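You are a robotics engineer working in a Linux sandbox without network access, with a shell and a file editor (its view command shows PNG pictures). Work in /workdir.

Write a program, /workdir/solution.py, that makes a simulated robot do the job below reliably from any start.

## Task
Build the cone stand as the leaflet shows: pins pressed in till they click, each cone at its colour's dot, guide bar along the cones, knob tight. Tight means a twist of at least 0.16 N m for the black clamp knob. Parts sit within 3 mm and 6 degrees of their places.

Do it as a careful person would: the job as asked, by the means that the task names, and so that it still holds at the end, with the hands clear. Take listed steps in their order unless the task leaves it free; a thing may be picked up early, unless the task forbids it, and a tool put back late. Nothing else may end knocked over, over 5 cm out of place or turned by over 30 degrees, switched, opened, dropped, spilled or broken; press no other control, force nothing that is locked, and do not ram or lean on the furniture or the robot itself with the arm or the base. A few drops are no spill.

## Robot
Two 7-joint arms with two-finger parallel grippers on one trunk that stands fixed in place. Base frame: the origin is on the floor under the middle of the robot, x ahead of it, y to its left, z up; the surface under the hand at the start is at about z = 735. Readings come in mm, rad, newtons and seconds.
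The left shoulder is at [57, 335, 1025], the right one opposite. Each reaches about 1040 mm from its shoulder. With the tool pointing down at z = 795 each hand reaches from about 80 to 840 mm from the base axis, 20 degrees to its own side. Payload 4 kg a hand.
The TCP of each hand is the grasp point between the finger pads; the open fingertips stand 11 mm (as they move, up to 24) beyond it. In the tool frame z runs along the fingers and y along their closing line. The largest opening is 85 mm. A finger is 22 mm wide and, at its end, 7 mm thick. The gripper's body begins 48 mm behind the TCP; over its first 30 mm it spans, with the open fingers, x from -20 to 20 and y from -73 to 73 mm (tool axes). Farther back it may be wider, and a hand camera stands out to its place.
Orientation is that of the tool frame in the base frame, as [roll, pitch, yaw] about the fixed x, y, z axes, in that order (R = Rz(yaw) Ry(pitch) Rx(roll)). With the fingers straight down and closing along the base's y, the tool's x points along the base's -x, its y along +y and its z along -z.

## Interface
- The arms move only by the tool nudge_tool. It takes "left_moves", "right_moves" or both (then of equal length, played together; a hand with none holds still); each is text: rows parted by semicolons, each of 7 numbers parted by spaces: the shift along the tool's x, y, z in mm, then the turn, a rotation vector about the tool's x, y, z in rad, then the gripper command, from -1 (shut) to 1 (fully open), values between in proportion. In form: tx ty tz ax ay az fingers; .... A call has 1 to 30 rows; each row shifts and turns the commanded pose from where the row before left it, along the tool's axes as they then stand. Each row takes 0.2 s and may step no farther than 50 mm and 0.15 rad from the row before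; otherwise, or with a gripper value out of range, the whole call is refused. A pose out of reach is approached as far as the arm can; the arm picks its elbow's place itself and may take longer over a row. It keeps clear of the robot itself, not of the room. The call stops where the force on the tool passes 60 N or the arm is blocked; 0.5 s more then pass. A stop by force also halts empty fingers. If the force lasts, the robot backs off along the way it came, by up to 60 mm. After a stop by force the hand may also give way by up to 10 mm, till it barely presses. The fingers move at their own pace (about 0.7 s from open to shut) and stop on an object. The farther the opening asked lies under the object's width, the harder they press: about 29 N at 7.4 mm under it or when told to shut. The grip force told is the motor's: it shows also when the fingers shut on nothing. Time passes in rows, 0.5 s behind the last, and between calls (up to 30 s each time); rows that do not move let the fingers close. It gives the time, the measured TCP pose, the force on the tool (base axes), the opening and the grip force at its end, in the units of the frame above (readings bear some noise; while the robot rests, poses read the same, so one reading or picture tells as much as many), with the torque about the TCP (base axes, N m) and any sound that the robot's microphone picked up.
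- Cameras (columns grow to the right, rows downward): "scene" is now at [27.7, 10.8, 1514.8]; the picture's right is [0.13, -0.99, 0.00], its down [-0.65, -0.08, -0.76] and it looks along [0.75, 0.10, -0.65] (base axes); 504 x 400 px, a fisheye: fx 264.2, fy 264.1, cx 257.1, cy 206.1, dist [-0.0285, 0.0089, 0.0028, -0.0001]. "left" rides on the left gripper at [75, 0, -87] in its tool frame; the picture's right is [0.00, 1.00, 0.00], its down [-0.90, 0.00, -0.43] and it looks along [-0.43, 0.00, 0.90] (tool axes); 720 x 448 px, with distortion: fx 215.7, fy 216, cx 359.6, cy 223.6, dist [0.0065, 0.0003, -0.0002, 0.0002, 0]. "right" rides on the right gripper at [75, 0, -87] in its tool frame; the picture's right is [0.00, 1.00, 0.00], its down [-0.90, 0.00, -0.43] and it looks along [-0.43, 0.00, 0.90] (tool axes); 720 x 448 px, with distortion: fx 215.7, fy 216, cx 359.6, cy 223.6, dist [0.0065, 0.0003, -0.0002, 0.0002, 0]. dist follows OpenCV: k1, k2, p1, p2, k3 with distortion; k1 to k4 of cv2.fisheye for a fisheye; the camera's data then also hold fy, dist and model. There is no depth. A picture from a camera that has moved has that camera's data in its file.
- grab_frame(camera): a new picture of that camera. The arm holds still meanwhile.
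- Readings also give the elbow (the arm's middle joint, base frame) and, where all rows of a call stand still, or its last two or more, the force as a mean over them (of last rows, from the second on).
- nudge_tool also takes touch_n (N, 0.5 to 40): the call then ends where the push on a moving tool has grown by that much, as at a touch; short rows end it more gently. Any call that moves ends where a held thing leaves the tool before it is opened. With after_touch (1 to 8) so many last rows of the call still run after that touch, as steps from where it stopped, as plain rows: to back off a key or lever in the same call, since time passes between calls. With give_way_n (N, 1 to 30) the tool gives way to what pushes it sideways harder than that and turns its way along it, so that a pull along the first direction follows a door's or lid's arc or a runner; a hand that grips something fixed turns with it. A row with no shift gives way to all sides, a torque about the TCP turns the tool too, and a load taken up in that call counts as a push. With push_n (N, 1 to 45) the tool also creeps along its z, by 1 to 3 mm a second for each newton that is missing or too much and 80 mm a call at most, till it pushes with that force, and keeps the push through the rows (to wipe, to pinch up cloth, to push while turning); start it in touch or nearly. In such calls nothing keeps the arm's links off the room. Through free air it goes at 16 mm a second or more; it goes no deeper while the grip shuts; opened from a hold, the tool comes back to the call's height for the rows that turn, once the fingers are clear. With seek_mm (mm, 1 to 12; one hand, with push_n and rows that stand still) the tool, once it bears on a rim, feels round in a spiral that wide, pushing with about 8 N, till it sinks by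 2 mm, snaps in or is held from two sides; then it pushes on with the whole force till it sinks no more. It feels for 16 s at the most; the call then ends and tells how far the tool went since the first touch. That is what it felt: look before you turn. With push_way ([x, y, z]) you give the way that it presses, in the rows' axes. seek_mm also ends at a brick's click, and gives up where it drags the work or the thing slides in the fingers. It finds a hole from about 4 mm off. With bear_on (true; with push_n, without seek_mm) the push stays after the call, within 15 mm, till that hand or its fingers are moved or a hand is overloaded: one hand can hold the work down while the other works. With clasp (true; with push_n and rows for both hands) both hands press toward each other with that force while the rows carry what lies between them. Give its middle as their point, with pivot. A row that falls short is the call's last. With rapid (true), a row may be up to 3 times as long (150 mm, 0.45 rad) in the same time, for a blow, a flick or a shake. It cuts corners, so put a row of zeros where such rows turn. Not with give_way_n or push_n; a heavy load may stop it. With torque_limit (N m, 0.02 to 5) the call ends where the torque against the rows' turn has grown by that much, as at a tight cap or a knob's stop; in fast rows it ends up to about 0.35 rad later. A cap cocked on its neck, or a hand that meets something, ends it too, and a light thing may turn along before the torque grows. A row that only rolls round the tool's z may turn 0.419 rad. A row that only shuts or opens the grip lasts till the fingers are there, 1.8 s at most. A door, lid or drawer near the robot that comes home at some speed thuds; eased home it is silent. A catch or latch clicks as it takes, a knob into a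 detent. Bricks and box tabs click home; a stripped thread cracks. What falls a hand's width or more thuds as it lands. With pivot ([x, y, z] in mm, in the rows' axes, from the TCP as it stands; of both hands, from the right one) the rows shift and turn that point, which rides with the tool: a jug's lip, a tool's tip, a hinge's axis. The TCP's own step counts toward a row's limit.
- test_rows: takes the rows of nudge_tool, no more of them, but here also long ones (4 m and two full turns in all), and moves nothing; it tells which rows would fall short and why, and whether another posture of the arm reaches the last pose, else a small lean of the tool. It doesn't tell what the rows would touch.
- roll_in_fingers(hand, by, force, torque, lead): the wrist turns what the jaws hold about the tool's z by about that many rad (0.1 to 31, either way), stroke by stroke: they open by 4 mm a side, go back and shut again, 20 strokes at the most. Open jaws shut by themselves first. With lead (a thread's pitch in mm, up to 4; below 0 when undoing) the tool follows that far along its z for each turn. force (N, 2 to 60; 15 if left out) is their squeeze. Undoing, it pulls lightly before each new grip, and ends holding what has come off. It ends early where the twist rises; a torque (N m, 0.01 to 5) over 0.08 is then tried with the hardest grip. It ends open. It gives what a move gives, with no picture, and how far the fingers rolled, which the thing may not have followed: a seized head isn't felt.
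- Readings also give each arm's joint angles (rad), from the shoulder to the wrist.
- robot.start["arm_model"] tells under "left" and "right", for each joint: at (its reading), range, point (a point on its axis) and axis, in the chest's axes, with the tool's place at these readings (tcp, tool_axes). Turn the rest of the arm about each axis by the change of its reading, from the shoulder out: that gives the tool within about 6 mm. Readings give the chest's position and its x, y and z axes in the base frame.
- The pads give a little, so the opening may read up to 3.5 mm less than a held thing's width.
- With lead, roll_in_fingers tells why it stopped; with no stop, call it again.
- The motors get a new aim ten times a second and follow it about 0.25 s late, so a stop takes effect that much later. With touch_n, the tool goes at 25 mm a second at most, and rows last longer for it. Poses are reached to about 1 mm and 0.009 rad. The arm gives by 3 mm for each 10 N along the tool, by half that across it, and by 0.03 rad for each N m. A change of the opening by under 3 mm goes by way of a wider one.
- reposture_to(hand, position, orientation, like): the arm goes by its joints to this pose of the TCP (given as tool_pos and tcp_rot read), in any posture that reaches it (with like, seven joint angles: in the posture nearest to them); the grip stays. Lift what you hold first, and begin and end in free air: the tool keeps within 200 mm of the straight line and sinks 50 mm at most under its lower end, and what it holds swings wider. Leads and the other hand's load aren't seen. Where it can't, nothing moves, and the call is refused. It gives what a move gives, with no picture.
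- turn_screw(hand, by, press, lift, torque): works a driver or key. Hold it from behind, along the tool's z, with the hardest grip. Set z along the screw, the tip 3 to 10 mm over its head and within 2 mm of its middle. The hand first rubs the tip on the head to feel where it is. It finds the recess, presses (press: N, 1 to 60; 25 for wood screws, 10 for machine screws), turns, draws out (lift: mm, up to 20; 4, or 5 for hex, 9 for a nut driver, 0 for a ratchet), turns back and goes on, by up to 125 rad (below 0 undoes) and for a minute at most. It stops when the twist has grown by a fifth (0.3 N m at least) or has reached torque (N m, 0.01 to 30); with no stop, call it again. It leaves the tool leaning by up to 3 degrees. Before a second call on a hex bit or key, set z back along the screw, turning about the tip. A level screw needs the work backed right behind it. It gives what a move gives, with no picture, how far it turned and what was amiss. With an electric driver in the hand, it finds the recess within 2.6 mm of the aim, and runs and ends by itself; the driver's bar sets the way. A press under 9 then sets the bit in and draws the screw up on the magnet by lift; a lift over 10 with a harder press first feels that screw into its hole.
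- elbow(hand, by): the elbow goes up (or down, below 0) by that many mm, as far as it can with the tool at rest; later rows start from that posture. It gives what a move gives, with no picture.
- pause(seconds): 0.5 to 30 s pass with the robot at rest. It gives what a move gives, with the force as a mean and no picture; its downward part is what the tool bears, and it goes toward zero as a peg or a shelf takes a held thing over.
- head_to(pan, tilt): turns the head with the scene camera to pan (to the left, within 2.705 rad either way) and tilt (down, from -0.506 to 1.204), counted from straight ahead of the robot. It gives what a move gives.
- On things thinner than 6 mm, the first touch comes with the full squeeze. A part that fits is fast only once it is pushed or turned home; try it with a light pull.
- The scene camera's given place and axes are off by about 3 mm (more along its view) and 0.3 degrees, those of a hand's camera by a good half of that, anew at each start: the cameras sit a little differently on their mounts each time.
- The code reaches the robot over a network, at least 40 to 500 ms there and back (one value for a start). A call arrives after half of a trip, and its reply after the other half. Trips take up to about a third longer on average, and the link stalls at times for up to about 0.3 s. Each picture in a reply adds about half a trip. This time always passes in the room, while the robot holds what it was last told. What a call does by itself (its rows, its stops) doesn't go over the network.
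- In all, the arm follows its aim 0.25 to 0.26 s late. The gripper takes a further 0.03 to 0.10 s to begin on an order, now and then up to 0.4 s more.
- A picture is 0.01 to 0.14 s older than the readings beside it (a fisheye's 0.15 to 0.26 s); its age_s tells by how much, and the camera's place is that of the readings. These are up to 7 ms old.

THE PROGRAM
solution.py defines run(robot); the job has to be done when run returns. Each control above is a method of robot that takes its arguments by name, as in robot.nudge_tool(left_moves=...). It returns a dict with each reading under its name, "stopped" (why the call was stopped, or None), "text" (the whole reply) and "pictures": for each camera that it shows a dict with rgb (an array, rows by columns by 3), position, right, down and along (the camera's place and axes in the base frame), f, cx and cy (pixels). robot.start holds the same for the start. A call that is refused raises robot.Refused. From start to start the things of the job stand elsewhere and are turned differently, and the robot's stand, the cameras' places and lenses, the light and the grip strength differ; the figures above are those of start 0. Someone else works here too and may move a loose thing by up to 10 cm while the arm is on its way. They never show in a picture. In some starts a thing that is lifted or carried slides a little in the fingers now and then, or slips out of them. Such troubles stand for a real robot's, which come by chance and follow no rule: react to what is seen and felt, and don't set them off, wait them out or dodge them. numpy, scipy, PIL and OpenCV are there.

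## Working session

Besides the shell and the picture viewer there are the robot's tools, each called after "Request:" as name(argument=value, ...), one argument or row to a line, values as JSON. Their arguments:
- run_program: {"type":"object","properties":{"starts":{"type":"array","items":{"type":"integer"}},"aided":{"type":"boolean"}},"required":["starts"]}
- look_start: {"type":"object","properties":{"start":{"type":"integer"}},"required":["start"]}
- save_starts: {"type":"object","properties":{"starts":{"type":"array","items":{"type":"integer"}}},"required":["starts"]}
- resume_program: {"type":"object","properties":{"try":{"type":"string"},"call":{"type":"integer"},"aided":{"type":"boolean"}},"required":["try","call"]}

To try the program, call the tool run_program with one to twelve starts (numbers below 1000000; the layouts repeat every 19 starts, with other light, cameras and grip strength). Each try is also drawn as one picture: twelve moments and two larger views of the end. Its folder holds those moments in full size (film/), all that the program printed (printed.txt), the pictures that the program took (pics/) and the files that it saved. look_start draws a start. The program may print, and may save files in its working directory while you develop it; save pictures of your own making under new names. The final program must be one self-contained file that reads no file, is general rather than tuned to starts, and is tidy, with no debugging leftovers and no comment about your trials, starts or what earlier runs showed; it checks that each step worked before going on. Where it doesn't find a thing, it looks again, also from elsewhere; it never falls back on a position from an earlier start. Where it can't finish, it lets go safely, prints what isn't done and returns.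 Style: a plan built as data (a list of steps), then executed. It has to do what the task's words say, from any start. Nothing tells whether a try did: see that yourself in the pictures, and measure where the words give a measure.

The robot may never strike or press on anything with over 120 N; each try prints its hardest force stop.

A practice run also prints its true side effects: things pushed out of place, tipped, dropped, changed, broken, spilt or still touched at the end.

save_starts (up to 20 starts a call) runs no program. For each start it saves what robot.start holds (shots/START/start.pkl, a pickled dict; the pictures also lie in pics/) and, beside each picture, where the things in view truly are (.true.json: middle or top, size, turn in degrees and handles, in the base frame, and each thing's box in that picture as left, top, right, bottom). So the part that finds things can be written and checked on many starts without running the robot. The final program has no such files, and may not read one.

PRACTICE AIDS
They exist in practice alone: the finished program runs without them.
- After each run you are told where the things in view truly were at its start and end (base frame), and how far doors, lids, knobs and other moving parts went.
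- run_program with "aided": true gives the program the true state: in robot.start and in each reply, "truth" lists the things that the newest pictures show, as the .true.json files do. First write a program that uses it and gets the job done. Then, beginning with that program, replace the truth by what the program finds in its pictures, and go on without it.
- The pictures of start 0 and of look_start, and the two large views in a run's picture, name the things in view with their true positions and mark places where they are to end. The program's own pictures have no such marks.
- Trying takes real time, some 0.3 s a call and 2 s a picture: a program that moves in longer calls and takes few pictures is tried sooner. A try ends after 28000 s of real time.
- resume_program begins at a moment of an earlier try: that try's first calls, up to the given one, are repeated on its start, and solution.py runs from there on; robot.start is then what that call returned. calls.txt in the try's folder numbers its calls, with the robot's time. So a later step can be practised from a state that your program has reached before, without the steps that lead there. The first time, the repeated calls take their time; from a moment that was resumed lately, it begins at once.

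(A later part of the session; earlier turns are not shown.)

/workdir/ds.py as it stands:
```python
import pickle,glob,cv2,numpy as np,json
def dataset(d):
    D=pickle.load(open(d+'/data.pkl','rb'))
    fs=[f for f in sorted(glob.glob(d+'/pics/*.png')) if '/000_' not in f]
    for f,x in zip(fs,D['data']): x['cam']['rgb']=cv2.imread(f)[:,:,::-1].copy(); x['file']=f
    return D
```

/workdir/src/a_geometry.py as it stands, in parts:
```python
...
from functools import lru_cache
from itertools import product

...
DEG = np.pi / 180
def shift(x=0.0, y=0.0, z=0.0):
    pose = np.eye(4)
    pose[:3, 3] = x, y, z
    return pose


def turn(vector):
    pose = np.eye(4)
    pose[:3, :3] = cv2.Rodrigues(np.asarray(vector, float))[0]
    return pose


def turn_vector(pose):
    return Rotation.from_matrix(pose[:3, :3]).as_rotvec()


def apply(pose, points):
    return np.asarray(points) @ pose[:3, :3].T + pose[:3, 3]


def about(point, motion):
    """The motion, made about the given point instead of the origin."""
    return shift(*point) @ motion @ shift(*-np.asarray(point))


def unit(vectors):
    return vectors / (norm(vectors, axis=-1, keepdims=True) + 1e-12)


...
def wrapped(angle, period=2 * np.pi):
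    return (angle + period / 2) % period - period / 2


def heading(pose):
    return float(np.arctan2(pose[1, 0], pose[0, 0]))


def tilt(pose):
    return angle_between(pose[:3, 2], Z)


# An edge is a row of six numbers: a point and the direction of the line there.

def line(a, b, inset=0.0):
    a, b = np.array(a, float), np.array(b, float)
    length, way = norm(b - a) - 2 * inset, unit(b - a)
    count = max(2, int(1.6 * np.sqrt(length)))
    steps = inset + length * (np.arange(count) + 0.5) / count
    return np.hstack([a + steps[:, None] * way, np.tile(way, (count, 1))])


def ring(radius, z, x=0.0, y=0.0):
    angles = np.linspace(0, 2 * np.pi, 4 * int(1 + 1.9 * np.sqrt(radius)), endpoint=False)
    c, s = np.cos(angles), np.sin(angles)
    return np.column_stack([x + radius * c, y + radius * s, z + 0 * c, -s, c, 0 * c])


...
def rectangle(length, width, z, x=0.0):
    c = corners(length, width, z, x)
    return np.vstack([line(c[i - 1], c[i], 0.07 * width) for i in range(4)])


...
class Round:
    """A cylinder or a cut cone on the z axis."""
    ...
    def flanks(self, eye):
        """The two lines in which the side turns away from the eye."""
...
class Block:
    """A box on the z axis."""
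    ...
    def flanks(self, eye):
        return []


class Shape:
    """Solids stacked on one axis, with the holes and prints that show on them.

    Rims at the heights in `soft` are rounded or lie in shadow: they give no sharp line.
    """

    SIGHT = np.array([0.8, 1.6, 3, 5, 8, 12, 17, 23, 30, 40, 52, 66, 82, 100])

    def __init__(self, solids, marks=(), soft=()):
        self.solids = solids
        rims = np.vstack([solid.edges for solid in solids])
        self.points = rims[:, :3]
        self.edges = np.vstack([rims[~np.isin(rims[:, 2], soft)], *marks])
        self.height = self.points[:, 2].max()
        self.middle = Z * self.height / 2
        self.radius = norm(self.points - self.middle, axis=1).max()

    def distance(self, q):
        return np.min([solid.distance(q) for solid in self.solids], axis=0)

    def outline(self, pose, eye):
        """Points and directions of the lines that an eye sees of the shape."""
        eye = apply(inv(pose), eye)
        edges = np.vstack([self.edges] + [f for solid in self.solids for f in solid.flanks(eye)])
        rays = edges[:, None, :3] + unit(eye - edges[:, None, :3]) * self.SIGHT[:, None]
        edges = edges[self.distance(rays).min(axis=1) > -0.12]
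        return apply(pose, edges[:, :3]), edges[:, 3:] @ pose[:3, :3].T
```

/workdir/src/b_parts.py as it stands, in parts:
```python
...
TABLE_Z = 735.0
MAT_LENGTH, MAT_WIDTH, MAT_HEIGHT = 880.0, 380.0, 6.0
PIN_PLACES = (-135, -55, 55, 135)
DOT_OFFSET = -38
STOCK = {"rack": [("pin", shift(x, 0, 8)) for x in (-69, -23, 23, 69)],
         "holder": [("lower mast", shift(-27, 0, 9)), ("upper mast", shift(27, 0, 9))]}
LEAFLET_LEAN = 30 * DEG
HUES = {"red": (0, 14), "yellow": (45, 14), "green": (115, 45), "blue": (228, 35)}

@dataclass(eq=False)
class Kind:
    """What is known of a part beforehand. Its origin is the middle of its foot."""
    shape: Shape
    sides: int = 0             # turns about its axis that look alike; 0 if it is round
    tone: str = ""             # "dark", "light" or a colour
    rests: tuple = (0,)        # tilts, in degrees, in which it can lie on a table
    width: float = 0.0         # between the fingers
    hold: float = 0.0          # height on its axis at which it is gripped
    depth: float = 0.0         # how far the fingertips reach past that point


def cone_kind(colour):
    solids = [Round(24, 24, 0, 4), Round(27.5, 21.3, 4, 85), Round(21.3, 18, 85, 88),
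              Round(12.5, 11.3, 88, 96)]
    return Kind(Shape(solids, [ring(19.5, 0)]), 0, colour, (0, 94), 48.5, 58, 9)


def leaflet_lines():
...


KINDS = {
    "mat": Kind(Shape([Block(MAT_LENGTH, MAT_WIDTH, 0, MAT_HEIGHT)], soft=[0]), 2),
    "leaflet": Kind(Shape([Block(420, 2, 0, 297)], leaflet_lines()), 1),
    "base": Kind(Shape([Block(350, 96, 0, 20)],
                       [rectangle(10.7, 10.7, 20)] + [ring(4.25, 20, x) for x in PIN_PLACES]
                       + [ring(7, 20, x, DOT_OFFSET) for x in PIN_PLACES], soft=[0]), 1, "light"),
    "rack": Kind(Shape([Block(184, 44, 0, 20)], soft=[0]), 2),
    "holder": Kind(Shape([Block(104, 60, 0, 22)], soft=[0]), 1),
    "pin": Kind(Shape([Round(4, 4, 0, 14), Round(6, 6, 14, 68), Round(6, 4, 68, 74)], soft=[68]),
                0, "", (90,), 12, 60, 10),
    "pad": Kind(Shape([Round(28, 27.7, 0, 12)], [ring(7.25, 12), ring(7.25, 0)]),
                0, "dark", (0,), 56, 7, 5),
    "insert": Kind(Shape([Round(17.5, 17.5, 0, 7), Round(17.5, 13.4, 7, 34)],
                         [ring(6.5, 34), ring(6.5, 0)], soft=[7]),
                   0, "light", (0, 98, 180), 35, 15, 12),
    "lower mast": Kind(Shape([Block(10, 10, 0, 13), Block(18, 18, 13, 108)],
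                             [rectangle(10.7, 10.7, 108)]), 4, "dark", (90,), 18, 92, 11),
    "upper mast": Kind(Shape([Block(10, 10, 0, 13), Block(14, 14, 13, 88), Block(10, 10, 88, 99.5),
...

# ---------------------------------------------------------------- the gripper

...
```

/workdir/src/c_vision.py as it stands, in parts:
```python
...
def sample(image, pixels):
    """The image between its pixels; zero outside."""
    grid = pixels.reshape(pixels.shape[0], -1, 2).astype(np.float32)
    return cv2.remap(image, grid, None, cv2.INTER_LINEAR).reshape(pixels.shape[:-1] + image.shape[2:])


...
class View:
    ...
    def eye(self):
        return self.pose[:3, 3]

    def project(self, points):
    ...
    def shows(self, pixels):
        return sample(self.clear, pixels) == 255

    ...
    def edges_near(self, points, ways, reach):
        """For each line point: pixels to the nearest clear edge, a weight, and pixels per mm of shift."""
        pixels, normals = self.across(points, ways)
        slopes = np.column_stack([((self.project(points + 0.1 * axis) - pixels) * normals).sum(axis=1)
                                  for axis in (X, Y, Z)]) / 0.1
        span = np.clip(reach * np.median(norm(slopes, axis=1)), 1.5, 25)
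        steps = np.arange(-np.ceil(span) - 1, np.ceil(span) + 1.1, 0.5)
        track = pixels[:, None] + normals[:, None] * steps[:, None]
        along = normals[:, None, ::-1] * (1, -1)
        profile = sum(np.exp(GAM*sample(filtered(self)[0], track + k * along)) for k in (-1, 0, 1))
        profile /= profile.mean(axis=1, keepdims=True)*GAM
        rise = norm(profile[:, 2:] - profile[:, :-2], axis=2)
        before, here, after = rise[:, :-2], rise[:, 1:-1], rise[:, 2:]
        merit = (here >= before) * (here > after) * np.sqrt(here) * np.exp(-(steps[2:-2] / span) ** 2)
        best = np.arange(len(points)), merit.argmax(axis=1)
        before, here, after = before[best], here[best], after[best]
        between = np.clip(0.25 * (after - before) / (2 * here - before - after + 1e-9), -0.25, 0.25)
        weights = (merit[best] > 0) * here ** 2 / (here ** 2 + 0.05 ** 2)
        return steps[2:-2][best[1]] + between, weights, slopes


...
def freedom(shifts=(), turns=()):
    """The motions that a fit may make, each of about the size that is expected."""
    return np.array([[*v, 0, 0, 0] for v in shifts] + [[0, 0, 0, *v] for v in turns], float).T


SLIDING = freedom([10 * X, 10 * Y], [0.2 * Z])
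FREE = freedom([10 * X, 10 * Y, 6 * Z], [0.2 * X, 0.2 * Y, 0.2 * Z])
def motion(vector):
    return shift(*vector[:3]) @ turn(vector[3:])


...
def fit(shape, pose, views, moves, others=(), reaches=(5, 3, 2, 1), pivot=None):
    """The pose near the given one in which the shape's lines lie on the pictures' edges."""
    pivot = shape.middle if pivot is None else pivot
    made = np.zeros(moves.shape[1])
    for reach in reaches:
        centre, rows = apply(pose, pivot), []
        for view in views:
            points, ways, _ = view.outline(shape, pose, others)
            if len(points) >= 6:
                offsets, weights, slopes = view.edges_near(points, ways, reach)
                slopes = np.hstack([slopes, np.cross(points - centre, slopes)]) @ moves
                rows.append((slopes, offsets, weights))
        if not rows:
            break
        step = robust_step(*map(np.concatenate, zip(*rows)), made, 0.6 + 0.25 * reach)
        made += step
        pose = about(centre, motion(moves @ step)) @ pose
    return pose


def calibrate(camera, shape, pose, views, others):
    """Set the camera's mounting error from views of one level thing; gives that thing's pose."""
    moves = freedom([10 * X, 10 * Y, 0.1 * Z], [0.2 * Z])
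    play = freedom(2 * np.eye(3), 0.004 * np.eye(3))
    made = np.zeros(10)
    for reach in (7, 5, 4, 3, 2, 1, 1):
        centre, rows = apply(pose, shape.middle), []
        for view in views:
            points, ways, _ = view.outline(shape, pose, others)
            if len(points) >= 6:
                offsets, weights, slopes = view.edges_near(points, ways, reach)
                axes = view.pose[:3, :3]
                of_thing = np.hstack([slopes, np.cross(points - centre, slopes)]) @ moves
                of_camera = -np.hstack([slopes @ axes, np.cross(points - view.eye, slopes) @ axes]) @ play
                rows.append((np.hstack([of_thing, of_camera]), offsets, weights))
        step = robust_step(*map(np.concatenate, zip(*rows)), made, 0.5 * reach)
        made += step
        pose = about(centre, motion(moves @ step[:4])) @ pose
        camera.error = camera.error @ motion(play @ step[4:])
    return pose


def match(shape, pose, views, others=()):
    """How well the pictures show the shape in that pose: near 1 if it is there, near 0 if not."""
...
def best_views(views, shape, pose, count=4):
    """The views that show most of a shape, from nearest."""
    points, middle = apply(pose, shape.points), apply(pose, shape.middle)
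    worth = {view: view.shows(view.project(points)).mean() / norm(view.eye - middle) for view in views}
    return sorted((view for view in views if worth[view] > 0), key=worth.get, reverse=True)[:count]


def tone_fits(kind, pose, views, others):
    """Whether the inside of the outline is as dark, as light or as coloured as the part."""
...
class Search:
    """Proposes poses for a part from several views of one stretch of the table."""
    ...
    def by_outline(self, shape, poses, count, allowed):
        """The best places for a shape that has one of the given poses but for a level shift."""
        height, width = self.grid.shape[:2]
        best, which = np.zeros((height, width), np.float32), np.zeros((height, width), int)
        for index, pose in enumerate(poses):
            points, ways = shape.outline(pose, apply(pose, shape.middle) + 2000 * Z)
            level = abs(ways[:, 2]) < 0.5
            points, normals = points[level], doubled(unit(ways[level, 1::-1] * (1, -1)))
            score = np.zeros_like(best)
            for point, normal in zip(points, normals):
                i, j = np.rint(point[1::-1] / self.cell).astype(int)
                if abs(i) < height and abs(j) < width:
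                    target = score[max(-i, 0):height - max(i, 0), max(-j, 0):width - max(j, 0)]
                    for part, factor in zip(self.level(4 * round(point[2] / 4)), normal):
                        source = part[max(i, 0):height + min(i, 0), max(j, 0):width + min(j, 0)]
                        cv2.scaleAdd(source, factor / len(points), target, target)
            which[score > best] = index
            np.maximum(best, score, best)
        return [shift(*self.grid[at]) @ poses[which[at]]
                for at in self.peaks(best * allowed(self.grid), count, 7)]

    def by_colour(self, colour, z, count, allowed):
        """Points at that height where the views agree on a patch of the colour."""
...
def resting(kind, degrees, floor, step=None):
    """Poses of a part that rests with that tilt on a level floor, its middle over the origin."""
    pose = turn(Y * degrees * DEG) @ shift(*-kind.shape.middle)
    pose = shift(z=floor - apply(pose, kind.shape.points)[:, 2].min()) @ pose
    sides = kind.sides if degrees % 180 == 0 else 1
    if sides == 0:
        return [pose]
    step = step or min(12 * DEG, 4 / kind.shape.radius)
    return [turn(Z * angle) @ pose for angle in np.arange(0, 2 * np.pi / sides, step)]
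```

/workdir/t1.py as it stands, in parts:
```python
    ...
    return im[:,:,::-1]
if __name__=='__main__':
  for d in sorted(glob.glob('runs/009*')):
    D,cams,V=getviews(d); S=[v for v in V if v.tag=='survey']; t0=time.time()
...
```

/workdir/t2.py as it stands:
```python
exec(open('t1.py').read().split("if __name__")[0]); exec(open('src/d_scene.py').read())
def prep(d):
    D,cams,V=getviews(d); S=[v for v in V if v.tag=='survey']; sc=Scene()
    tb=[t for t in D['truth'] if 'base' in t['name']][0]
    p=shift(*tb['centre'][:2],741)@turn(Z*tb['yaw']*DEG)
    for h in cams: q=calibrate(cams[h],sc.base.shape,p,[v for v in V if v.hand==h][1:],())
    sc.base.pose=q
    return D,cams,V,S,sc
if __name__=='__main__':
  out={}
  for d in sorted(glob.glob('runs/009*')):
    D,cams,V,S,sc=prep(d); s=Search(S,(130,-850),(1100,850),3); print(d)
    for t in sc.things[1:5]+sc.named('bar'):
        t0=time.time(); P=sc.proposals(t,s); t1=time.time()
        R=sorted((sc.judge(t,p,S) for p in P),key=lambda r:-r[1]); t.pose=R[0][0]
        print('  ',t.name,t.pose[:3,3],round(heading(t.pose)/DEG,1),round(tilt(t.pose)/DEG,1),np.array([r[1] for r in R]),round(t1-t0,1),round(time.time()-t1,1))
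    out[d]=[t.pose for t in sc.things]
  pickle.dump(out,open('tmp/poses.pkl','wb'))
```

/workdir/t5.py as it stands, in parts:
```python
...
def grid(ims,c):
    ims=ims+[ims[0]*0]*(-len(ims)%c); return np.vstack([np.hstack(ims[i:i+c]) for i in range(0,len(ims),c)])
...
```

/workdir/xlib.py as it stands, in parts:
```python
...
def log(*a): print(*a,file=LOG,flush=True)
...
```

View /workdir/tmp/m.png

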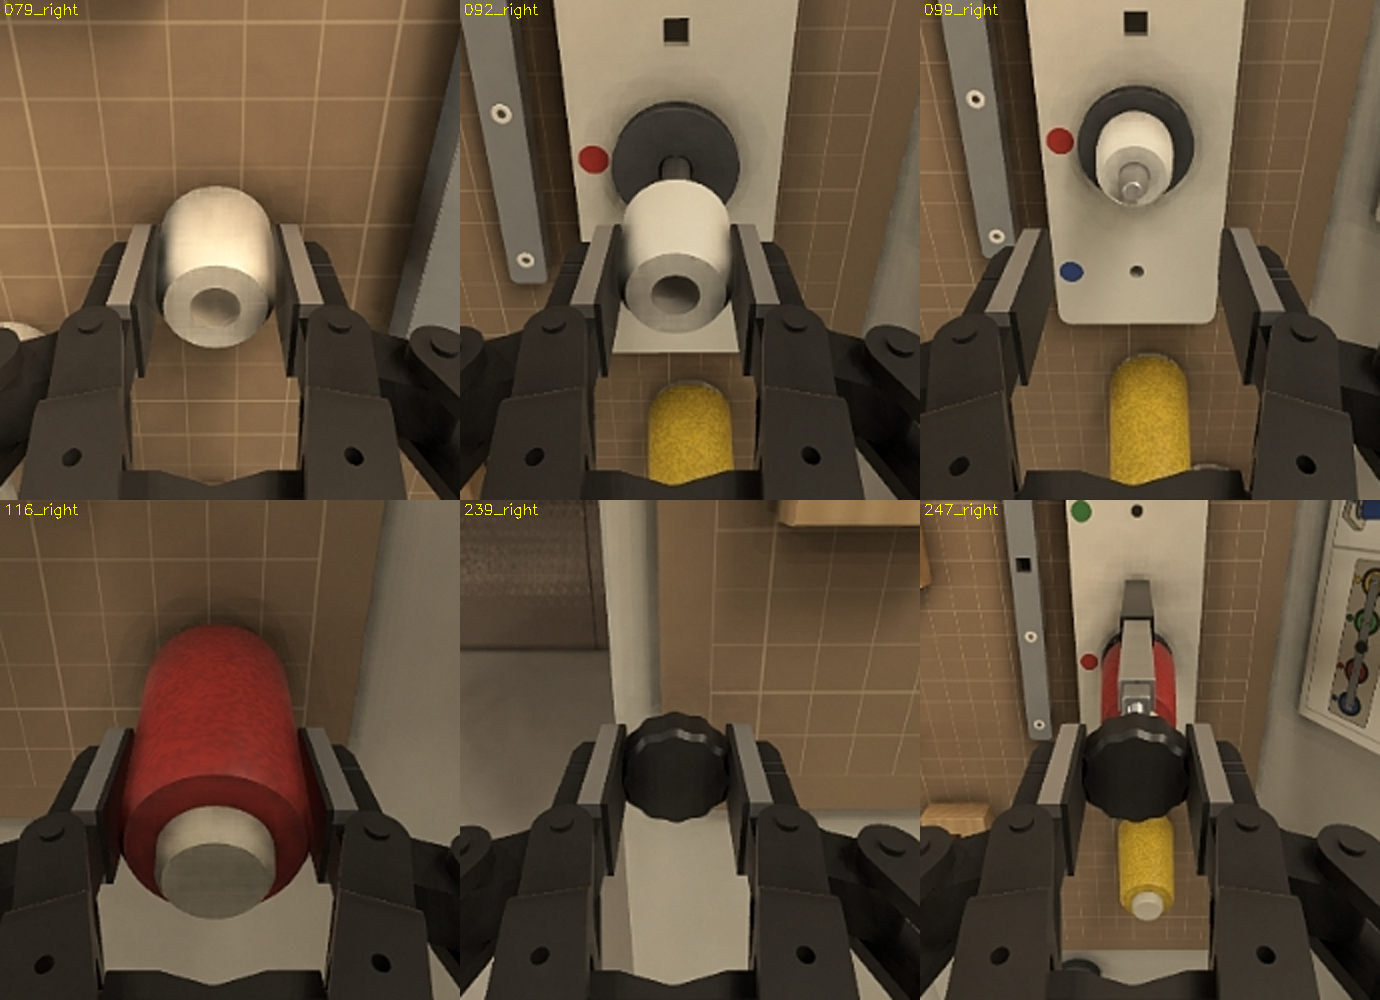

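```bash
cd /workdir && python - <<'E'
s=open('src/c_vision.py').read()
s=s.replace("np.exp(GAM*sample","np.exp(sample").replace("keepdims=True)*GAM","keepdims=True)")
s=s.replace("""    moves = freedom([10 * X, 10 * Y, 0.1 * Z], [0.2 * Z])
""","").replace("made = np.zeros(10)","made = np.zeros(9)")
s=s.replace("""np.cross(points - centre, slopes)]) @ moves
                of_camera""","""np.cross(points - centre, slopes)]) @ SLIDING
                of_camera""").replace("motion(moves @ step[:4])","motion(SLIDING @ step[:3])").replace("play @ step[4:]","play @ step[3:]")
s=s.replace("pose = turn(Y * degrees * DEG) @ shift(*-kind.shape.middle)","pose = turn(X * degrees * DEG) @ shift(*-kind.shape.middle)")
open('src/c_vision.py','w').write(s)
s=open('src/b_parts.py').read()
a=s.index('@dataclass(eq=False)\nclass Kind'); b=s.index('# ---------------------------------------------------------------- the gripper')
s=s[:a]+'''@dataclass(eq=False)
class Kind:
    """What is known of a part beforehand. Its origin is the middle of its foot."""
    shape: Shape
    sides: int = 0         # turns about its axis that look alike; 0 if it is round
    tone: str = ""         # "dark", "light" or a colour
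    rests: tuple = (0,)    # tilts, in degrees, in which it can lie on a table
    width: float = 0.0     # between the fingers
    hold: float = 0.0      # height on its axis at which it is gripped
    depth: float = 0.0     # how far the fingertips reach past that point
    entry: float = 0.0     # how far it slides onto or into the part that carries it

    def spins(self):
        return np.linspace(0, 2 * np.pi, self.sides or 24, endpoint=False)

    def spun_like(self, pose, model):
        """Of the poses that look like the given one, that which is nearest to the model."""
        angle = heading(inv(pose) @ model)
        return pose @ turn(Z * (angle - wrapped(angle, 2 * np.pi / self.sides) if self.sides else angle))


def leaflet_lines():
    rows = [line((-202, -1, z), (202, -1, z)) for z in (7, 94.5, 182)]
    return rows + [line((x, -1, 7), (x, -1, 262)) for x in (-202, -68, 68, 202)]


CONE = Shape([Round(23.5, 23.5, 0, 7), Round(27.5, 21, 7, 87.5), Round(12.7, 11.3, 87.5, 96)],
             [ring(22, 0)])
KINDS = {
    "mat": Kind(Shape([Block(MAT_LENGTH, MAT_WIDTH, 0, MAT_HEIGHT)], soft=[0]), sides=2),
    "leaflet": Kind(Shape([Block(420, 2, 0, 297)], leaflet_lines()), sides=1),
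    "base": Kind(Shape([Block(350, 96, 0, 20)],
                       [rectangle(10.5, 10.5, 20)] + [ring(4.2, 20, x) for x in PIN_PLACES]
                       + [ring(7, 20, x, DOT_OFFSET) for x in PIN_PLACES], soft=[0]), sides=1),
    "rack": Kind(Shape([Block(184, 44, 0, 20)], soft=[0]), sides=2),
    "holder": Kind(Shape([Block(104, 60, 0, 22)], soft=[0]), sides=1),
    "pin": Kind(Shape([Round(4, 4, 0, 14), Round(6, 6, 14, 68), Round(6, 3.8, 68, 74)], soft=[68]),
                rests=(90,), width=12, hold=56, depth=12, entry=14),
    "pad": Kind(Shape([Round(27.7, 27.7, 0, 12)], [ring(7.1, 12), ring(7.1, 0)]),
                tone="dark", width=56, hold=8, depth=6, entry=60),
    "insert": Kind(Shape([Round(17.3, 17.3, 0, 25), Round(17.3, 13.1, 25, 34)],
                         [ring(6.3, 34), ring(6.3, 0)]),
                   tone="light", rests=(0, 90, 180), width=35, hold=15, depth=12, entry=48),
    "lower mast": Kind(Shape([Block(10, 10, 0, 13), Block(18, 18, 13, 108)], [rectangle(10.5, 10.5, 108)]),
                       sides=4, tone="dark", rests=(90,), width=18, hold=88, depth=12, entry=13),
    "upper mast": Kind(Shape([Block(10, 10, 0, 13), Block(14, 14, 13, 88), Block(10, 10, 88, 99.5),
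                              Round(3, 3, 99.5, 112)]),
                       sides=4, rests=(90,), width=14, hold=72, depth=12, entry=13),
    "bar": Kind(Shape([Block(300, 20, 0, 12)],
                      [rectangle(10.5, 10.5, 12)] + [ring(4.5, 12, x) for x in PIN_PLACES], soft=[0]),
                sides=2, width=20, hold=8, depth=6, entry=24),
    "knob": Kind(Shape([Round(8, 8, 0, 7), Round(15.5, 15.5, 7, 16), Round(15.5, 13.5, 16, 18)], soft=[18]),
                 tone="dark", rests=(0, 43, 180), width=30.5, hold=12, depth=9, entry=6),
    **{colour + " cone": Kind(CONE, tone=colour, rests=(0, 94), width=49, hold=55, depth=9, entry=48)
       for colour in HUES},
}


@dataclass(eq=False)
class Thing:
    """One object in the room, and where it is believed to be."""
    name: str
    pose: np.ndarray = None
    known: bool = False                          # if not, the pose is where it was last
    stocked: bool = False                        # it stands in the rack or the holder
    seat: np.ndarray = None                      # its pose on the base, once it is built in
    views: list = field(default_factory=list)    # pictures of it since it last moved

    @property
    def kind(self):
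        return KINDS[self.name]

    @property
    def shape(self):
        return self.kind.shape

    @property
    def middle(self):
        return apply(self.pose, self.shape.middle)

    @property
    def loose(self):
        return self.kind.width > 0 and self.seat is None

    def distance(self, points):
        return self.shape.distance(apply(inv(self.pose), points))


'''+s[b:]
open('src/b_parts.py','w').write(s)
s=open('src/a_geometry.py').read()
s=s.replace("""        rims = np.vstack([solid.edges for solid in solids])
""","""        rims = np.unique(np.vstack([solid.edges for solid in solids]), axis=0)
""")
s=s.replace('''# An edge is a row''','''def apart(a, b):
    """The distance and the angle between two poses."""
    return norm(a[:3, 3] - b[:3, 3]), norm(turn_vector(inv(a) @ b))


def alike(a, b, distance, angle):
    return bool(np.all(np.array(apart(a, b)) < (distance, angle)))


# An edge is a row''')
open('src/a_geometry.py','w').write(s)
E
sed -i '1d' t1.py
cat > src/d_scene.py <<'E'
# ---------------------------------------------------------------- the scene

CONTENTS = (["base", "mat", "leaflet", "rack", "holder", "lower mast", "upper mast", "bar"]
            + 4 * ["pin"] + [colour + " cone" for colour in HUES]
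            + 4 * ["pad"] + 4 * ["insert"] + ["knob"])
SEEN, GONE = 0.4, 0.2    # matches above which a thing is there, and below which it is not
SIDE_ROOM = 178.0        # the hands go no farther past the mat's right end, where a wall is near
TRUNK_FRONT = 115.0


class Scene:
    """What stands where on the table."""

    def __init__(self):
        self.things = [Thing(name) for name in CONTENTS]
        self.base, self.mat, self.leaflet, self.rack, self.holder = self.things[:5]

    def named(self, name):
        return [thing for thing in self.things if thing.name == name]

    def others(self, *these):
        """The things of known place that stand up from the table, but for these."""
        return [thing for thing in self.things if thing.known and thing not in (self.mat, *these)]

    def off_mat(self, points):
        """How far points lie outside the mat's edge; below zero inside it."""
        q = apply(inv(self.mat.pose), points)
        return np.maximum(abs(q[..., 0]) - MAT_LENGTH / 2, abs(q[..., 1]) - MAT_WIDTH / 2)

    def floor(self, points):
        """The height of the table, the mat or the base at these points."""
        q = apply(inv(self.base.pose), points) * (1, 1, 0) + Z
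        return np.where(self.base.shape.distance(q) < 0, self.base.pose[2, 3] + self.base.shape.height,
                        TABLE_Z + MAT_HEIGHT * (self.off_mat(points) < 0))

    def gap(self, points, ignored=()):
        """The least distance from the points to any thing, up to 40."""
        low, high, gaps = points.min(axis=0) - 40, points.max(axis=0) + 40, [40.0]
        for thing in self.others(*ignored):
            span = apply(thing.pose, thing.shape.points)
            least, most = span.min(axis=0), span.max(axis=0)
            if np.all(most > low) and np.all(least < high):
                near = points[points[:, 2] < most[2] + 40]
                gaps.append(thing.distance(near).min(initial=40))
        return min(gaps)

    def in_bounds(self, points):
        return (points[:, 0].min() > TRUNK_FRONT
                and points[:, 1].min() > self.mat.pose[1, 3] - MAT_LENGTH / 2 - SIDE_ROOM)

    def free_spots(self, thing, count):
        """Places on the mat with room to put a thing down, roomy and central ones first."""
        spots = apply(self.mat.pose, list(product(range(-380, 381, 20), range(-130, 131, 20), [MAT_HEIGHT])))
        room = np.min([other.distance(spots + 8 * Z) for other in self.others(thing)], axis=0)
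        worth = np.minimum(room - thing.shape.radius, 45) - 0.05 * abs(spots[:, 1] - self.mat.pose[1, 3] / 2)
        chosen = []
        for spot in spots[np.argsort(-worth)]:
            if len(chosen) < count and all(norm(spot - other) > 130 for other in chosen):
                chosen.append(spot)
        return chosen

    def vacant(self, points, z, thing):
        """Which places at that height are open for the middle of a thing."""
        points = points * (1, 1, 0) + Z * z
        free = np.ones(points.shape[:-1], bool)
        if self.mat.known:
            free &= self.off_mat(points) < 300
        if self.leaflet.known:
            q = apply(inv(self.leaflet.pose), points)
            free &= (abs(q[..., 0]) > 210) | (q[..., 1] < -8)
        for other in self.others(thing, self.leaflet):
            if tilt(other.pose) < 30 * DEG or other.name == thing.name:
                free &= other.distance(points) > 3
        return free

    def proposals(self, thing, search):
        """Poses in which the search takes the thing to be possible."""
        kind, mat_top = thing.kind, TABLE_Z + MAT_HEIGHT
        if thing is self.mat:
            poses = [pose for pose in resting(kind, 0, TABLE_Z) if abs(pose[0, 0]) < 0.25]
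            return search.by_outline(kind.shape, poses, 3, True)
        if thing is self.leaflet:
            poses = [shift(z=TABLE_Z + 4) @ turn(Z * angle * DEG) @ turn(X * -LEAFLET_LEAN)
                     for angle in range(-116, -63, 2)]
            behind_mat = search.grid[..., 0] > self.mat.pose[0, 3] + MAT_WIDTH / 2 + 10
            return search.by_outline(kind.shape, poses, 16, behind_mat)
        if kind.tone in HUES:
            vacant = self.vacant(search.grid, mat_top + 26, thing)
            return [shift(*point[:2]) @ pose
                    for degrees, height in ((0, 65), (10, 65), (94, 35))
                    for point in search.by_colour(kind.tone, TABLE_Z + height, 2, vacant)
                    for pose in resting(kind, degrees, self.floor(point), (30 if degrees > 45 else 90) * DEG)]
        found = []
        for floor in (mat_top, mat_top + 20) if thing.loose and thing.pose is not None else (mat_top,):
            vacant = self.vacant(search.grid, floor + 6, thing)
            for degrees in kind.rests:
                found += search.by_outline(kind.shape, resting(kind, degrees, floor),
                                           6 if degrees or kind.sides else 12, vacant)
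        end_for_end = [pose for pose in found if kind.sides == 1 or abs(pose[2, 2]) < 0.5]
        return found + [about(apply(pose, kind.shape.middle), turn(Z * np.pi)) @ pose for pose in end_for_end]

    def settled(self, thing, pose):
        """The pose, levelled and set on the floor if it is nearly so."""
        shape = thing.shape
        if np.ptp(self.floor(apply(pose, shape.points * 0.4))) == 0:
            excess = min((tilt(pose) - degrees * DEG for degrees in thing.kind.rests), key=abs)
            if abs(excess) < (10 if np.ptp(self.floor(apply(pose, shape.points))) == 0 else 4) * DEG:
                pose = about(apply(pose, shape.middle), turn(unit(np.cross(pose[:3, 2], Z)) * excess)) @ pose
        points = apply(pose, shape.points)
        heights = points[:, 2] - self.floor(points)
        gap = heights[heights > -5].min(initial=99)
        return shift(z=-gap) @ pose if gap < 5 else pose

    def score(self, thing, pose, views):
        """How well the views bear out a thing in that pose, with what stands in it."""
        others = self.others(thing)
        scores = [match(KINDS[name].shape, pose @ place, views, others)
                  * tone_fits(KINDS[name], pose @ place, views, others)
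                  for name, place in [(thing.name, np.eye(4))] + STOCK.get(thing.name, [])]
        return (scores[0] + np.mean(scores)) / 2

    def judge(self, thing, pose, views):
        """The pose fitted to the views, and its score."""
        shape, others = thing.shape, self.others(thing)
        views = best_views(views, shape, pose, 8 if shape.radius > 200 else 4)
        pose = fit(shape, pose, views, SLIDING, others, (12, 8, 5) if shape.radius > 50 else (6, 4))
        if thing.loose:
            pose = self.settled(thing, fit(shape, pose, views, FREE, others))
        pose = fit(shape, pose, views, SLIDING, others, (3, 1.5, 1))
        return pose, self.score(thing, pose, views)

    def note(self, thing, pose, views):
        """Record where a thing is, and with it what it carries."""
        if thing is self.base:
            for part in self.things:
                if part.seat is not None:
                    part.pose = pose @ part.seat
        thing.pose, thing.known, thing.views = pose, True, best_views(views, thing.shape, pose)
        for name, place in STOCK.get(thing.name, []):
            part = next(part for part in self.named(name) if not part.known)
            part.pose, part.known, part.stocked = pose @ place, True, True

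    def find(self, thing, search, least=SEEN):
        """Look for a thing in the search's views; says whether it was found."""
        poses = self.proposals(thing, search) + [thing.pose] * (thing.pose is not None)
        results = [self.judge(thing, pose, search.views) for pose in poses]
        twins = [other for other in self.others(thing) if other.name == thing.name]
        for pose, score in sorted(results, key=lambda result: -result[1]):
            middle = apply(pose, thing.shape.middle)
            if score > least and all(twin.distance(middle) > 0 for twin in twins):
                self.note(thing, pose, search.views)
                thing.stocked = False
                return True
        return False

    def dot_places(self, views):
        """For each colour, where along the base its dot is."""
        tints = np.zeros((len(PIN_PLACES), 3))
        for (index, x), view in product(enumerate(PIN_PLACES), views):
            dot, plain = (view.project(apply(self.base.pose, ring(3, 20, x, y)[:, :3]))
                          for y in (DOT_OFFSET, DOT_OFFSET + 15))
            if view.shows(dot).all() and view.shows(plain).all():
                tint = np.log((sample(view.rgb, dot) + 9.0) / (sample(view.rgb, plain) + 9.0)).mean(axis=0)
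                tints[index] += tint - tint.mean()
        hues = np.arctan2(np.sqrt(3) * (tints[:, 1] - tints[:, 2]), 3 * tints[:, 0])
        order = max(permutations(HUES), key=lambda names: np.cos(hues - [HUES[n][0] * DEG for n in names]).sum())
        return dict(zip(order, PIN_PLACES))


E
sed -i 's/from itertools import product/from itertools import permutations, product/' src/a_geometry.py
sed -i 's/allowed(self.grid)/allowed/' src/c_vision.py
cat > t4.py <<'E'
exec(open('t2.py').read().split("\nif __name__")[0])
def truthname(n):
    for k in ('pad','insert','lower mast','upper mast','bar','knob','pin','base'):
        if k in n: return k
    return n.split()[0]+' cone'
def compare(t,truth):
    c=[x for x in truth if truthname(x['name'])==t.name]
    if not c: return 0,t.middle
    x=min(c,key=lambda x:norm(x['centre']-t.middle)); return max(norm(x['centre']-t.middle),abs(x['tilt']-tilt(t.pose)/DEG)/2),f"{t.middle-x['centre']} tilt {x['tilt']}"
if __name__=='__main__':
  out={}; J=[]; j0=Scene.judge
  def j(s,t,p,v): J.append(j0(s,t,p,v)); return J[-1]
  Scene.judge=j
  for d in sorted(glob.glob('runs/009*')):
    D,cams,V,S,sc=prep(d); sc.base.known=True; S=[v for v in V if v.tag!='close']; s=Search(S,(130,-850),(1100,850),3); print(d,sc.dot_places(S)); T0=time.time()
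    for t in sc.things[1:]:
        if t.known: continue
        J.clear()
        if not sc.find(t,s): print('  MISSING',t.name,max(r[1] for r in J)); continue
        best=[r[1] for r in J if r[0] is t.pose][0]
        tr=[x['centre'] for x in D['truth'] if truthname(x['name'])==t.name]+[t.middle]
        alt=max([r for r in J if min(norm(apply(r[0],t.shape.middle)-c) for c in tr)>8]+[(t.pose,0)],key=lambda r:r[1])
        e,txt=compare(t,D['truth'])
        if e>2 or best<.55 or best-alt[1]<.2 and t.name not in('mat','leaflet'): print('  ',t.name,txt,round(tilt(t.pose)/DEG),round(best,2),'alt',round(alt[1],2),alt[0][:3,3],round(tilt(alt[0])/DEG))
    out[d]=[t.pose for t in sc.things]; print(round(time.time()-T0))
  pickle.dump(out,open('tmp/poses.pkl','wb'))
E
python t4.py
```

```text
runs/009_start20 {'yellow': -135, 'green': -55, 'red': 55, 'blue': 135}
   insert [0.25 0.29 0.  ] tilt 0 0 0.85 alt 0.67 [ 634.31 -330.87  766.  ] 180
   insert [0.53 0.91 0.  ] tilt 0 0 0.7 alt 0.52 [264.37 402.07 741.89] 0
   insert [-149.63   54.07    6.89] tilt 0 0 0.52 alt 0.46 [265.45 407.14 761.01] 114
   insert [0.9  0.41 0.  ] tilt 0 0 0.49 alt 0.47 [265.66 407.16 762.79] 119
33
runs/009_start22 {'yellow': -135, 'green': -55, 'red': 55, 'blue': 135}
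   insert [ 0.56 -0.16  0.  ] tilt 0 0 0.84 alt 0.69 [ 440.6  -224.97  766.  ] 180
   knob [ 314.85 -458.58  744.64] 5 0.63 alt 0.51 [644.38 459.47 736.6 ] 12
29
runs/009_start23 {'yellow': -135, 'green': -55, 'red': 55, 'blue': 135}
   green cone [ 1.11 -2.57 -0.43] tilt 94 94 0.69 alt 0.19 [665.79 367.03 740.13] 13
   insert [ 0.17 -0.26  0.  ] tilt 0 0 0.82 alt 0.67 [ 565.14 -426.29  766.  ] 180
   insert [ 0.34 -0.72  0.  ] tilt 0 0 0.81 alt 0.61 [ 403.19 -288.1   766.  ] 180
   insert [ 0.23 -0.24  0.  ] tilt 0 0 0.76 alt 0.61 [ 403.19 -288.1   766.  ] 180
   insert [ 1.08 -0.7   0.  ] tilt 0 0 0.67 alt 0.5 [250.02 398.1  741.16] 21
28
runs/009_start24 {'yellow': -135, 'green': -55, 'red': 55, 'blue': 135}
31
runs/009_start26 {'yellow': -135, 'green': -55, 'red': 55, 'blue': 135}
   holder [ 364.73 -224.88  752.  ] 0 0.49 alt 0.37 [617.71 157.62 741.  ] 0
   red cone [-0.56  3.22  0.57] tilt 94 94 0.66 alt 0.15 [ 589.67 -442.9   740.28] 13
   insert [ 0.35 -0.52  4.89] tilt 17 17 0.56 alt 0.31 [247.06 561.13 740.02] 17
   insert [0.3  0.15 1.97] tilt 17 165 0.49 alt 0.31 [247.06 561.13 740.02] 17
29
runs/009_start27 {'yellow': -135, 'green': -55, 'red': 55, 'blue': 135}
   rack [360.49 135.09 751.  ] 0 0.52 alt 0.33 [470.26 -32.72 741.  ] 0
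   blue cone [-2.13 -0.12  0.57] tilt 94 94 0.67 alt 0.37 [769.8  300.93 762.92] 94
   insert [ 0.63 -0.32  4.14] tilt 19 20 0.5 alt 0.33 [249.05 546.52 738.83] 13
28
runs/009_start31 {'yellow': -135, 'green': -55, 'red': 55, 'blue': 135}
  MISSING red cone 0.3699810436426203
  MISSING pad 0.34454826149160606
   insert [ 0.68 -0.23  0.  ] tilt 0 0 0.85 alt 0.71 [677.65 -89.21 766.  ] 180
   insert [ 0.22 -0.3  -0.07] tilt 14 15 0.63 alt 0.47 [257.57 448.48 771.21] 165
27
runs/009_start35 {'yellow': -135, 'green': -55, 'red': 55, 'blue': 135}
   red cone [ 0.15  2.03 -0.43] tilt 94 94 0.71 alt 0.24 [ 602.45 -546.73  739.97] 12
27
```

```bash
cd /workdir && python - <<'E'
s=open('src/a_geometry.py').read()
a=s.index('class Shape')
s=s[:a]+'''class Shape:
    """Solids stacked on one axis, with the holes and prints that show on them.

    A rim at a height in `soft` is rounded and shows only against the background.
    A `shaded` foot gives no sharp line at all.
    """

    SIGHT = np.array([-2, 0.8, 1.6, 3, 5, 8, 12, 17, 23, 30, 40, 52, 66, 82, 100])

    def __init__(self, solids, marks=(), soft=(), shaded=False):
        self.solids, self.soft = solids, soft
        rims = np.unique(np.vstack([solid.edges for solid in solids]), axis=0)
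        self.points = rims[:, :3]
        self.edges = np.vstack([rims[rims[:, 2] > 0] if shaded else rims, *marks])
        self.height = self.points[:, 2].max()
        self.middle = Z * self.height / 2
        self.radius = norm(self.points - self.middle, axis=1).max()

    def distance(self, q):
        return np.min([solid.distance(q) for solid in self.solids], axis=0)

    def outline(self, pose, eye):
        """Points and directions of the lines that an eye sees of the shape."""
        eye = apply(inv(pose), eye)
        edges = np.vstack([self.edges] + [f for solid in self.solids for f in solid.flanks(eye)])
        rays = edges[:, None, :3] + unit(eye - edges[:, None, :3]) * self.SIGHT[:, None]
        outside = self.distance(rays) > -0.12
        edges = edges[outside[:, 1:].all(axis=1) & (outside[:, 0] | ~np.isin(edges[:, 2], self.soft))]
        return apply(pose, edges[:, :3]), edges[:, 3:] @ pose[:3, :3].T


'''
open('src/a_geometry.py','w').write(s)
s=open('src/b_parts.py').read()
s=s.replace('soft=[0]','shaded=True').replace("[ring(6.3, 34), ring(6.3, 0)])","[ring(6.3, 34), ring(6.3, 0)], soft=[25])")
open('src/b_parts.py','w').write(s)
s=open('src/d_scene.py').read()
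a=s.index('    def settled'); b=s.index('    def score')
s=s[:a]+'''    def settled(self, thing, pose):
        """The nearest pose in which the thing rests on the floor, or across the edge of a step."""
        shape = thing.shape
        excess = min((tilt(pose) - degrees * DEG for degrees in thing.kind.rests), key=abs)
        if abs(excess) < 4 * DEG or np.ptp(self.floor(apply(pose, shape.points))) == 0:
            pose = about(apply(pose, shape.middle), turn(unit(np.cross(pose[:3, 2], Z)) * excess)) @ pose
        points = apply(pose, shape.points)
        return shift(z=(self.floor(points) - points[:, 2]).max()) @ pose

'''+s[b:]
a=s.index('    def judge'); b=s.index('    def note')
s=s[:a]+'''    def judge(self, thing, pose, views):
        """The pose fitted to the views, and its score. A part that rests on the floor is likelier."""
        shape, others = thing.shape, self.others(thing)
        views = best_views(views, shape, pose, 8 if shape.radius > 200 else 4)
        pose = fit(shape, pose, views, SLIDING, others, (12, 8, 5) if shape.radius > 50 else (6, 4))
        results = []
        if thing.loose:
            pose = fit(shape, pose, views, FREE, others)
            results.append((pose, self.score(thing, pose, views) - 0.12))
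            pose = self.settled(thing, pose)
        pose = fit(shape, pose, views, SLIDING, others, (3, 1.5, 1))
        return max(results + [(pose, self.score(thing, pose, views))], key=itemgetter(1))

'''+s[b:]
a=s.index('    def find'); b=s.index('    def dot_places')
s=s[:a]+'''    def find(self, thing, search, least=SEEN):
        """Look for a thing in the search's views; says whether it was found."""
        twins = [other for other in self.others(thing) if other.name == thing.name]

        def ranked(poses, earlier=()):
            results = [*earlier, *(self.judge(thing, pose, search.views) for pose in poses)]
            return sorted(((pose, score) for pose, score in results
                           if all(twin.distance(apply(pose, thing.shape.middle)) > 0 for twin in twins)),
                          key=itemgetter(1), reverse=True)

        results = ranked(self.proposals(thing, search) + [thing.pose] * (thing.pose is not None))
        if thing.loose:
            results = ranked([about(apply(pose, thing.shape.middle), turn(0.2 * axis)) @ pose
                              for pose, _ in results[:3] for axis in (X, -X, Y, -Y)], results)
        if not results or results[0][1] < least:
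            return False
        self.note(thing, results[0][0], search.views)
        thing.stocked = False
        return True

'''+s[b:]
open('src/d_scene.py','w').write(s)
E
sed -i 's/^from itertools import permutations, product/&\nfrom operator import itemgetter/' src/a_geometry.py; python t4.py; python t5.py coneL:8 insert:4 knob:4
```

```text
runs/009_start20 {'yellow': -135, 'green': -55, 'red': 55, 'blue': 135}
   insert [0.24 0.14 0.28] tilt 17 18 0.71 alt 0.52 [263.2  409.18 735.  ] 0
   insert [0.93 0.43 0.  ] tilt 0 0 0.55 alt 0.52 [263.2  409.18 735.  ] 0
39
runs/009_start22 {'yellow': -135, 'green': -55, 'red': 55, 'blue': 135}
   knob [ 314.56 -460.14  745.28] 9 0.67 alt 0.59 [648.15 460.43 735.  ] 0
40
runs/009_start23 {'yellow': -135, 'green': -55, 'red': 55, 'blue': 135}
   green cone [ 1.11 -2.57 -0.43] tilt 94 94 0.69 alt 0.13 [625.31 360.73 762.92] 94
   knob [ 0.67 -0.09  0.  ] tilt 0 0 0.69 alt 0.65 [664.46 360.32 753.  ] 180
39
runs/009_start24 {'yellow': -135, 'green': -55, 'red': 55, 'blue': 135}
   green cone [0.32 0.21 0.  ] tilt 0 0 0.72 alt 0.59 [434.41 460.26 744.84] 11
43
runs/009_start26 {'yellow': -135, 'green': -55, 'red': 55, 'blue': 135}
   holder [ 364.73 -224.88  752.  ] 0 0.49 alt 0.37 [617.71 157.62 741.  ] 0
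   red cone [-0.57  3.05  0.57] tilt 94 94 0.66 alt 0.09 [ 587.57 -454.65  735.  ] 0
44
runs/009_start27 {'yellow': -135, 'green': -55, 'red': 55, 'blue': 135}
   rack [360.49 135.09 751.  ] 0 0.53 alt 0.33 [470.26 -32.72 741.  ] 0
   blue cone [-2.13 -0.06  0.55] tilt 94 94 0.68 alt 0.37 [769.8  300.93 762.92] 94
47
runs/009_start31 {'yellow': -135, 'green': -55, 'red': 55, 'blue': 135}
   red cone [ 0.65 -0.51 -2.07] tilt 78 76 0.52 alt 0.43 [ 512.26 -610.51  762.9 ] 94
46
runs/009_start35 {'yellow': -135, 'green': -55, 'red': 55, 'blue': 135}
   red cone [ 0.16  2.03 -0.44] tilt 94 94 0.71 alt 0.16 [ 594.46 -550.58  735.  ] 0
48
```

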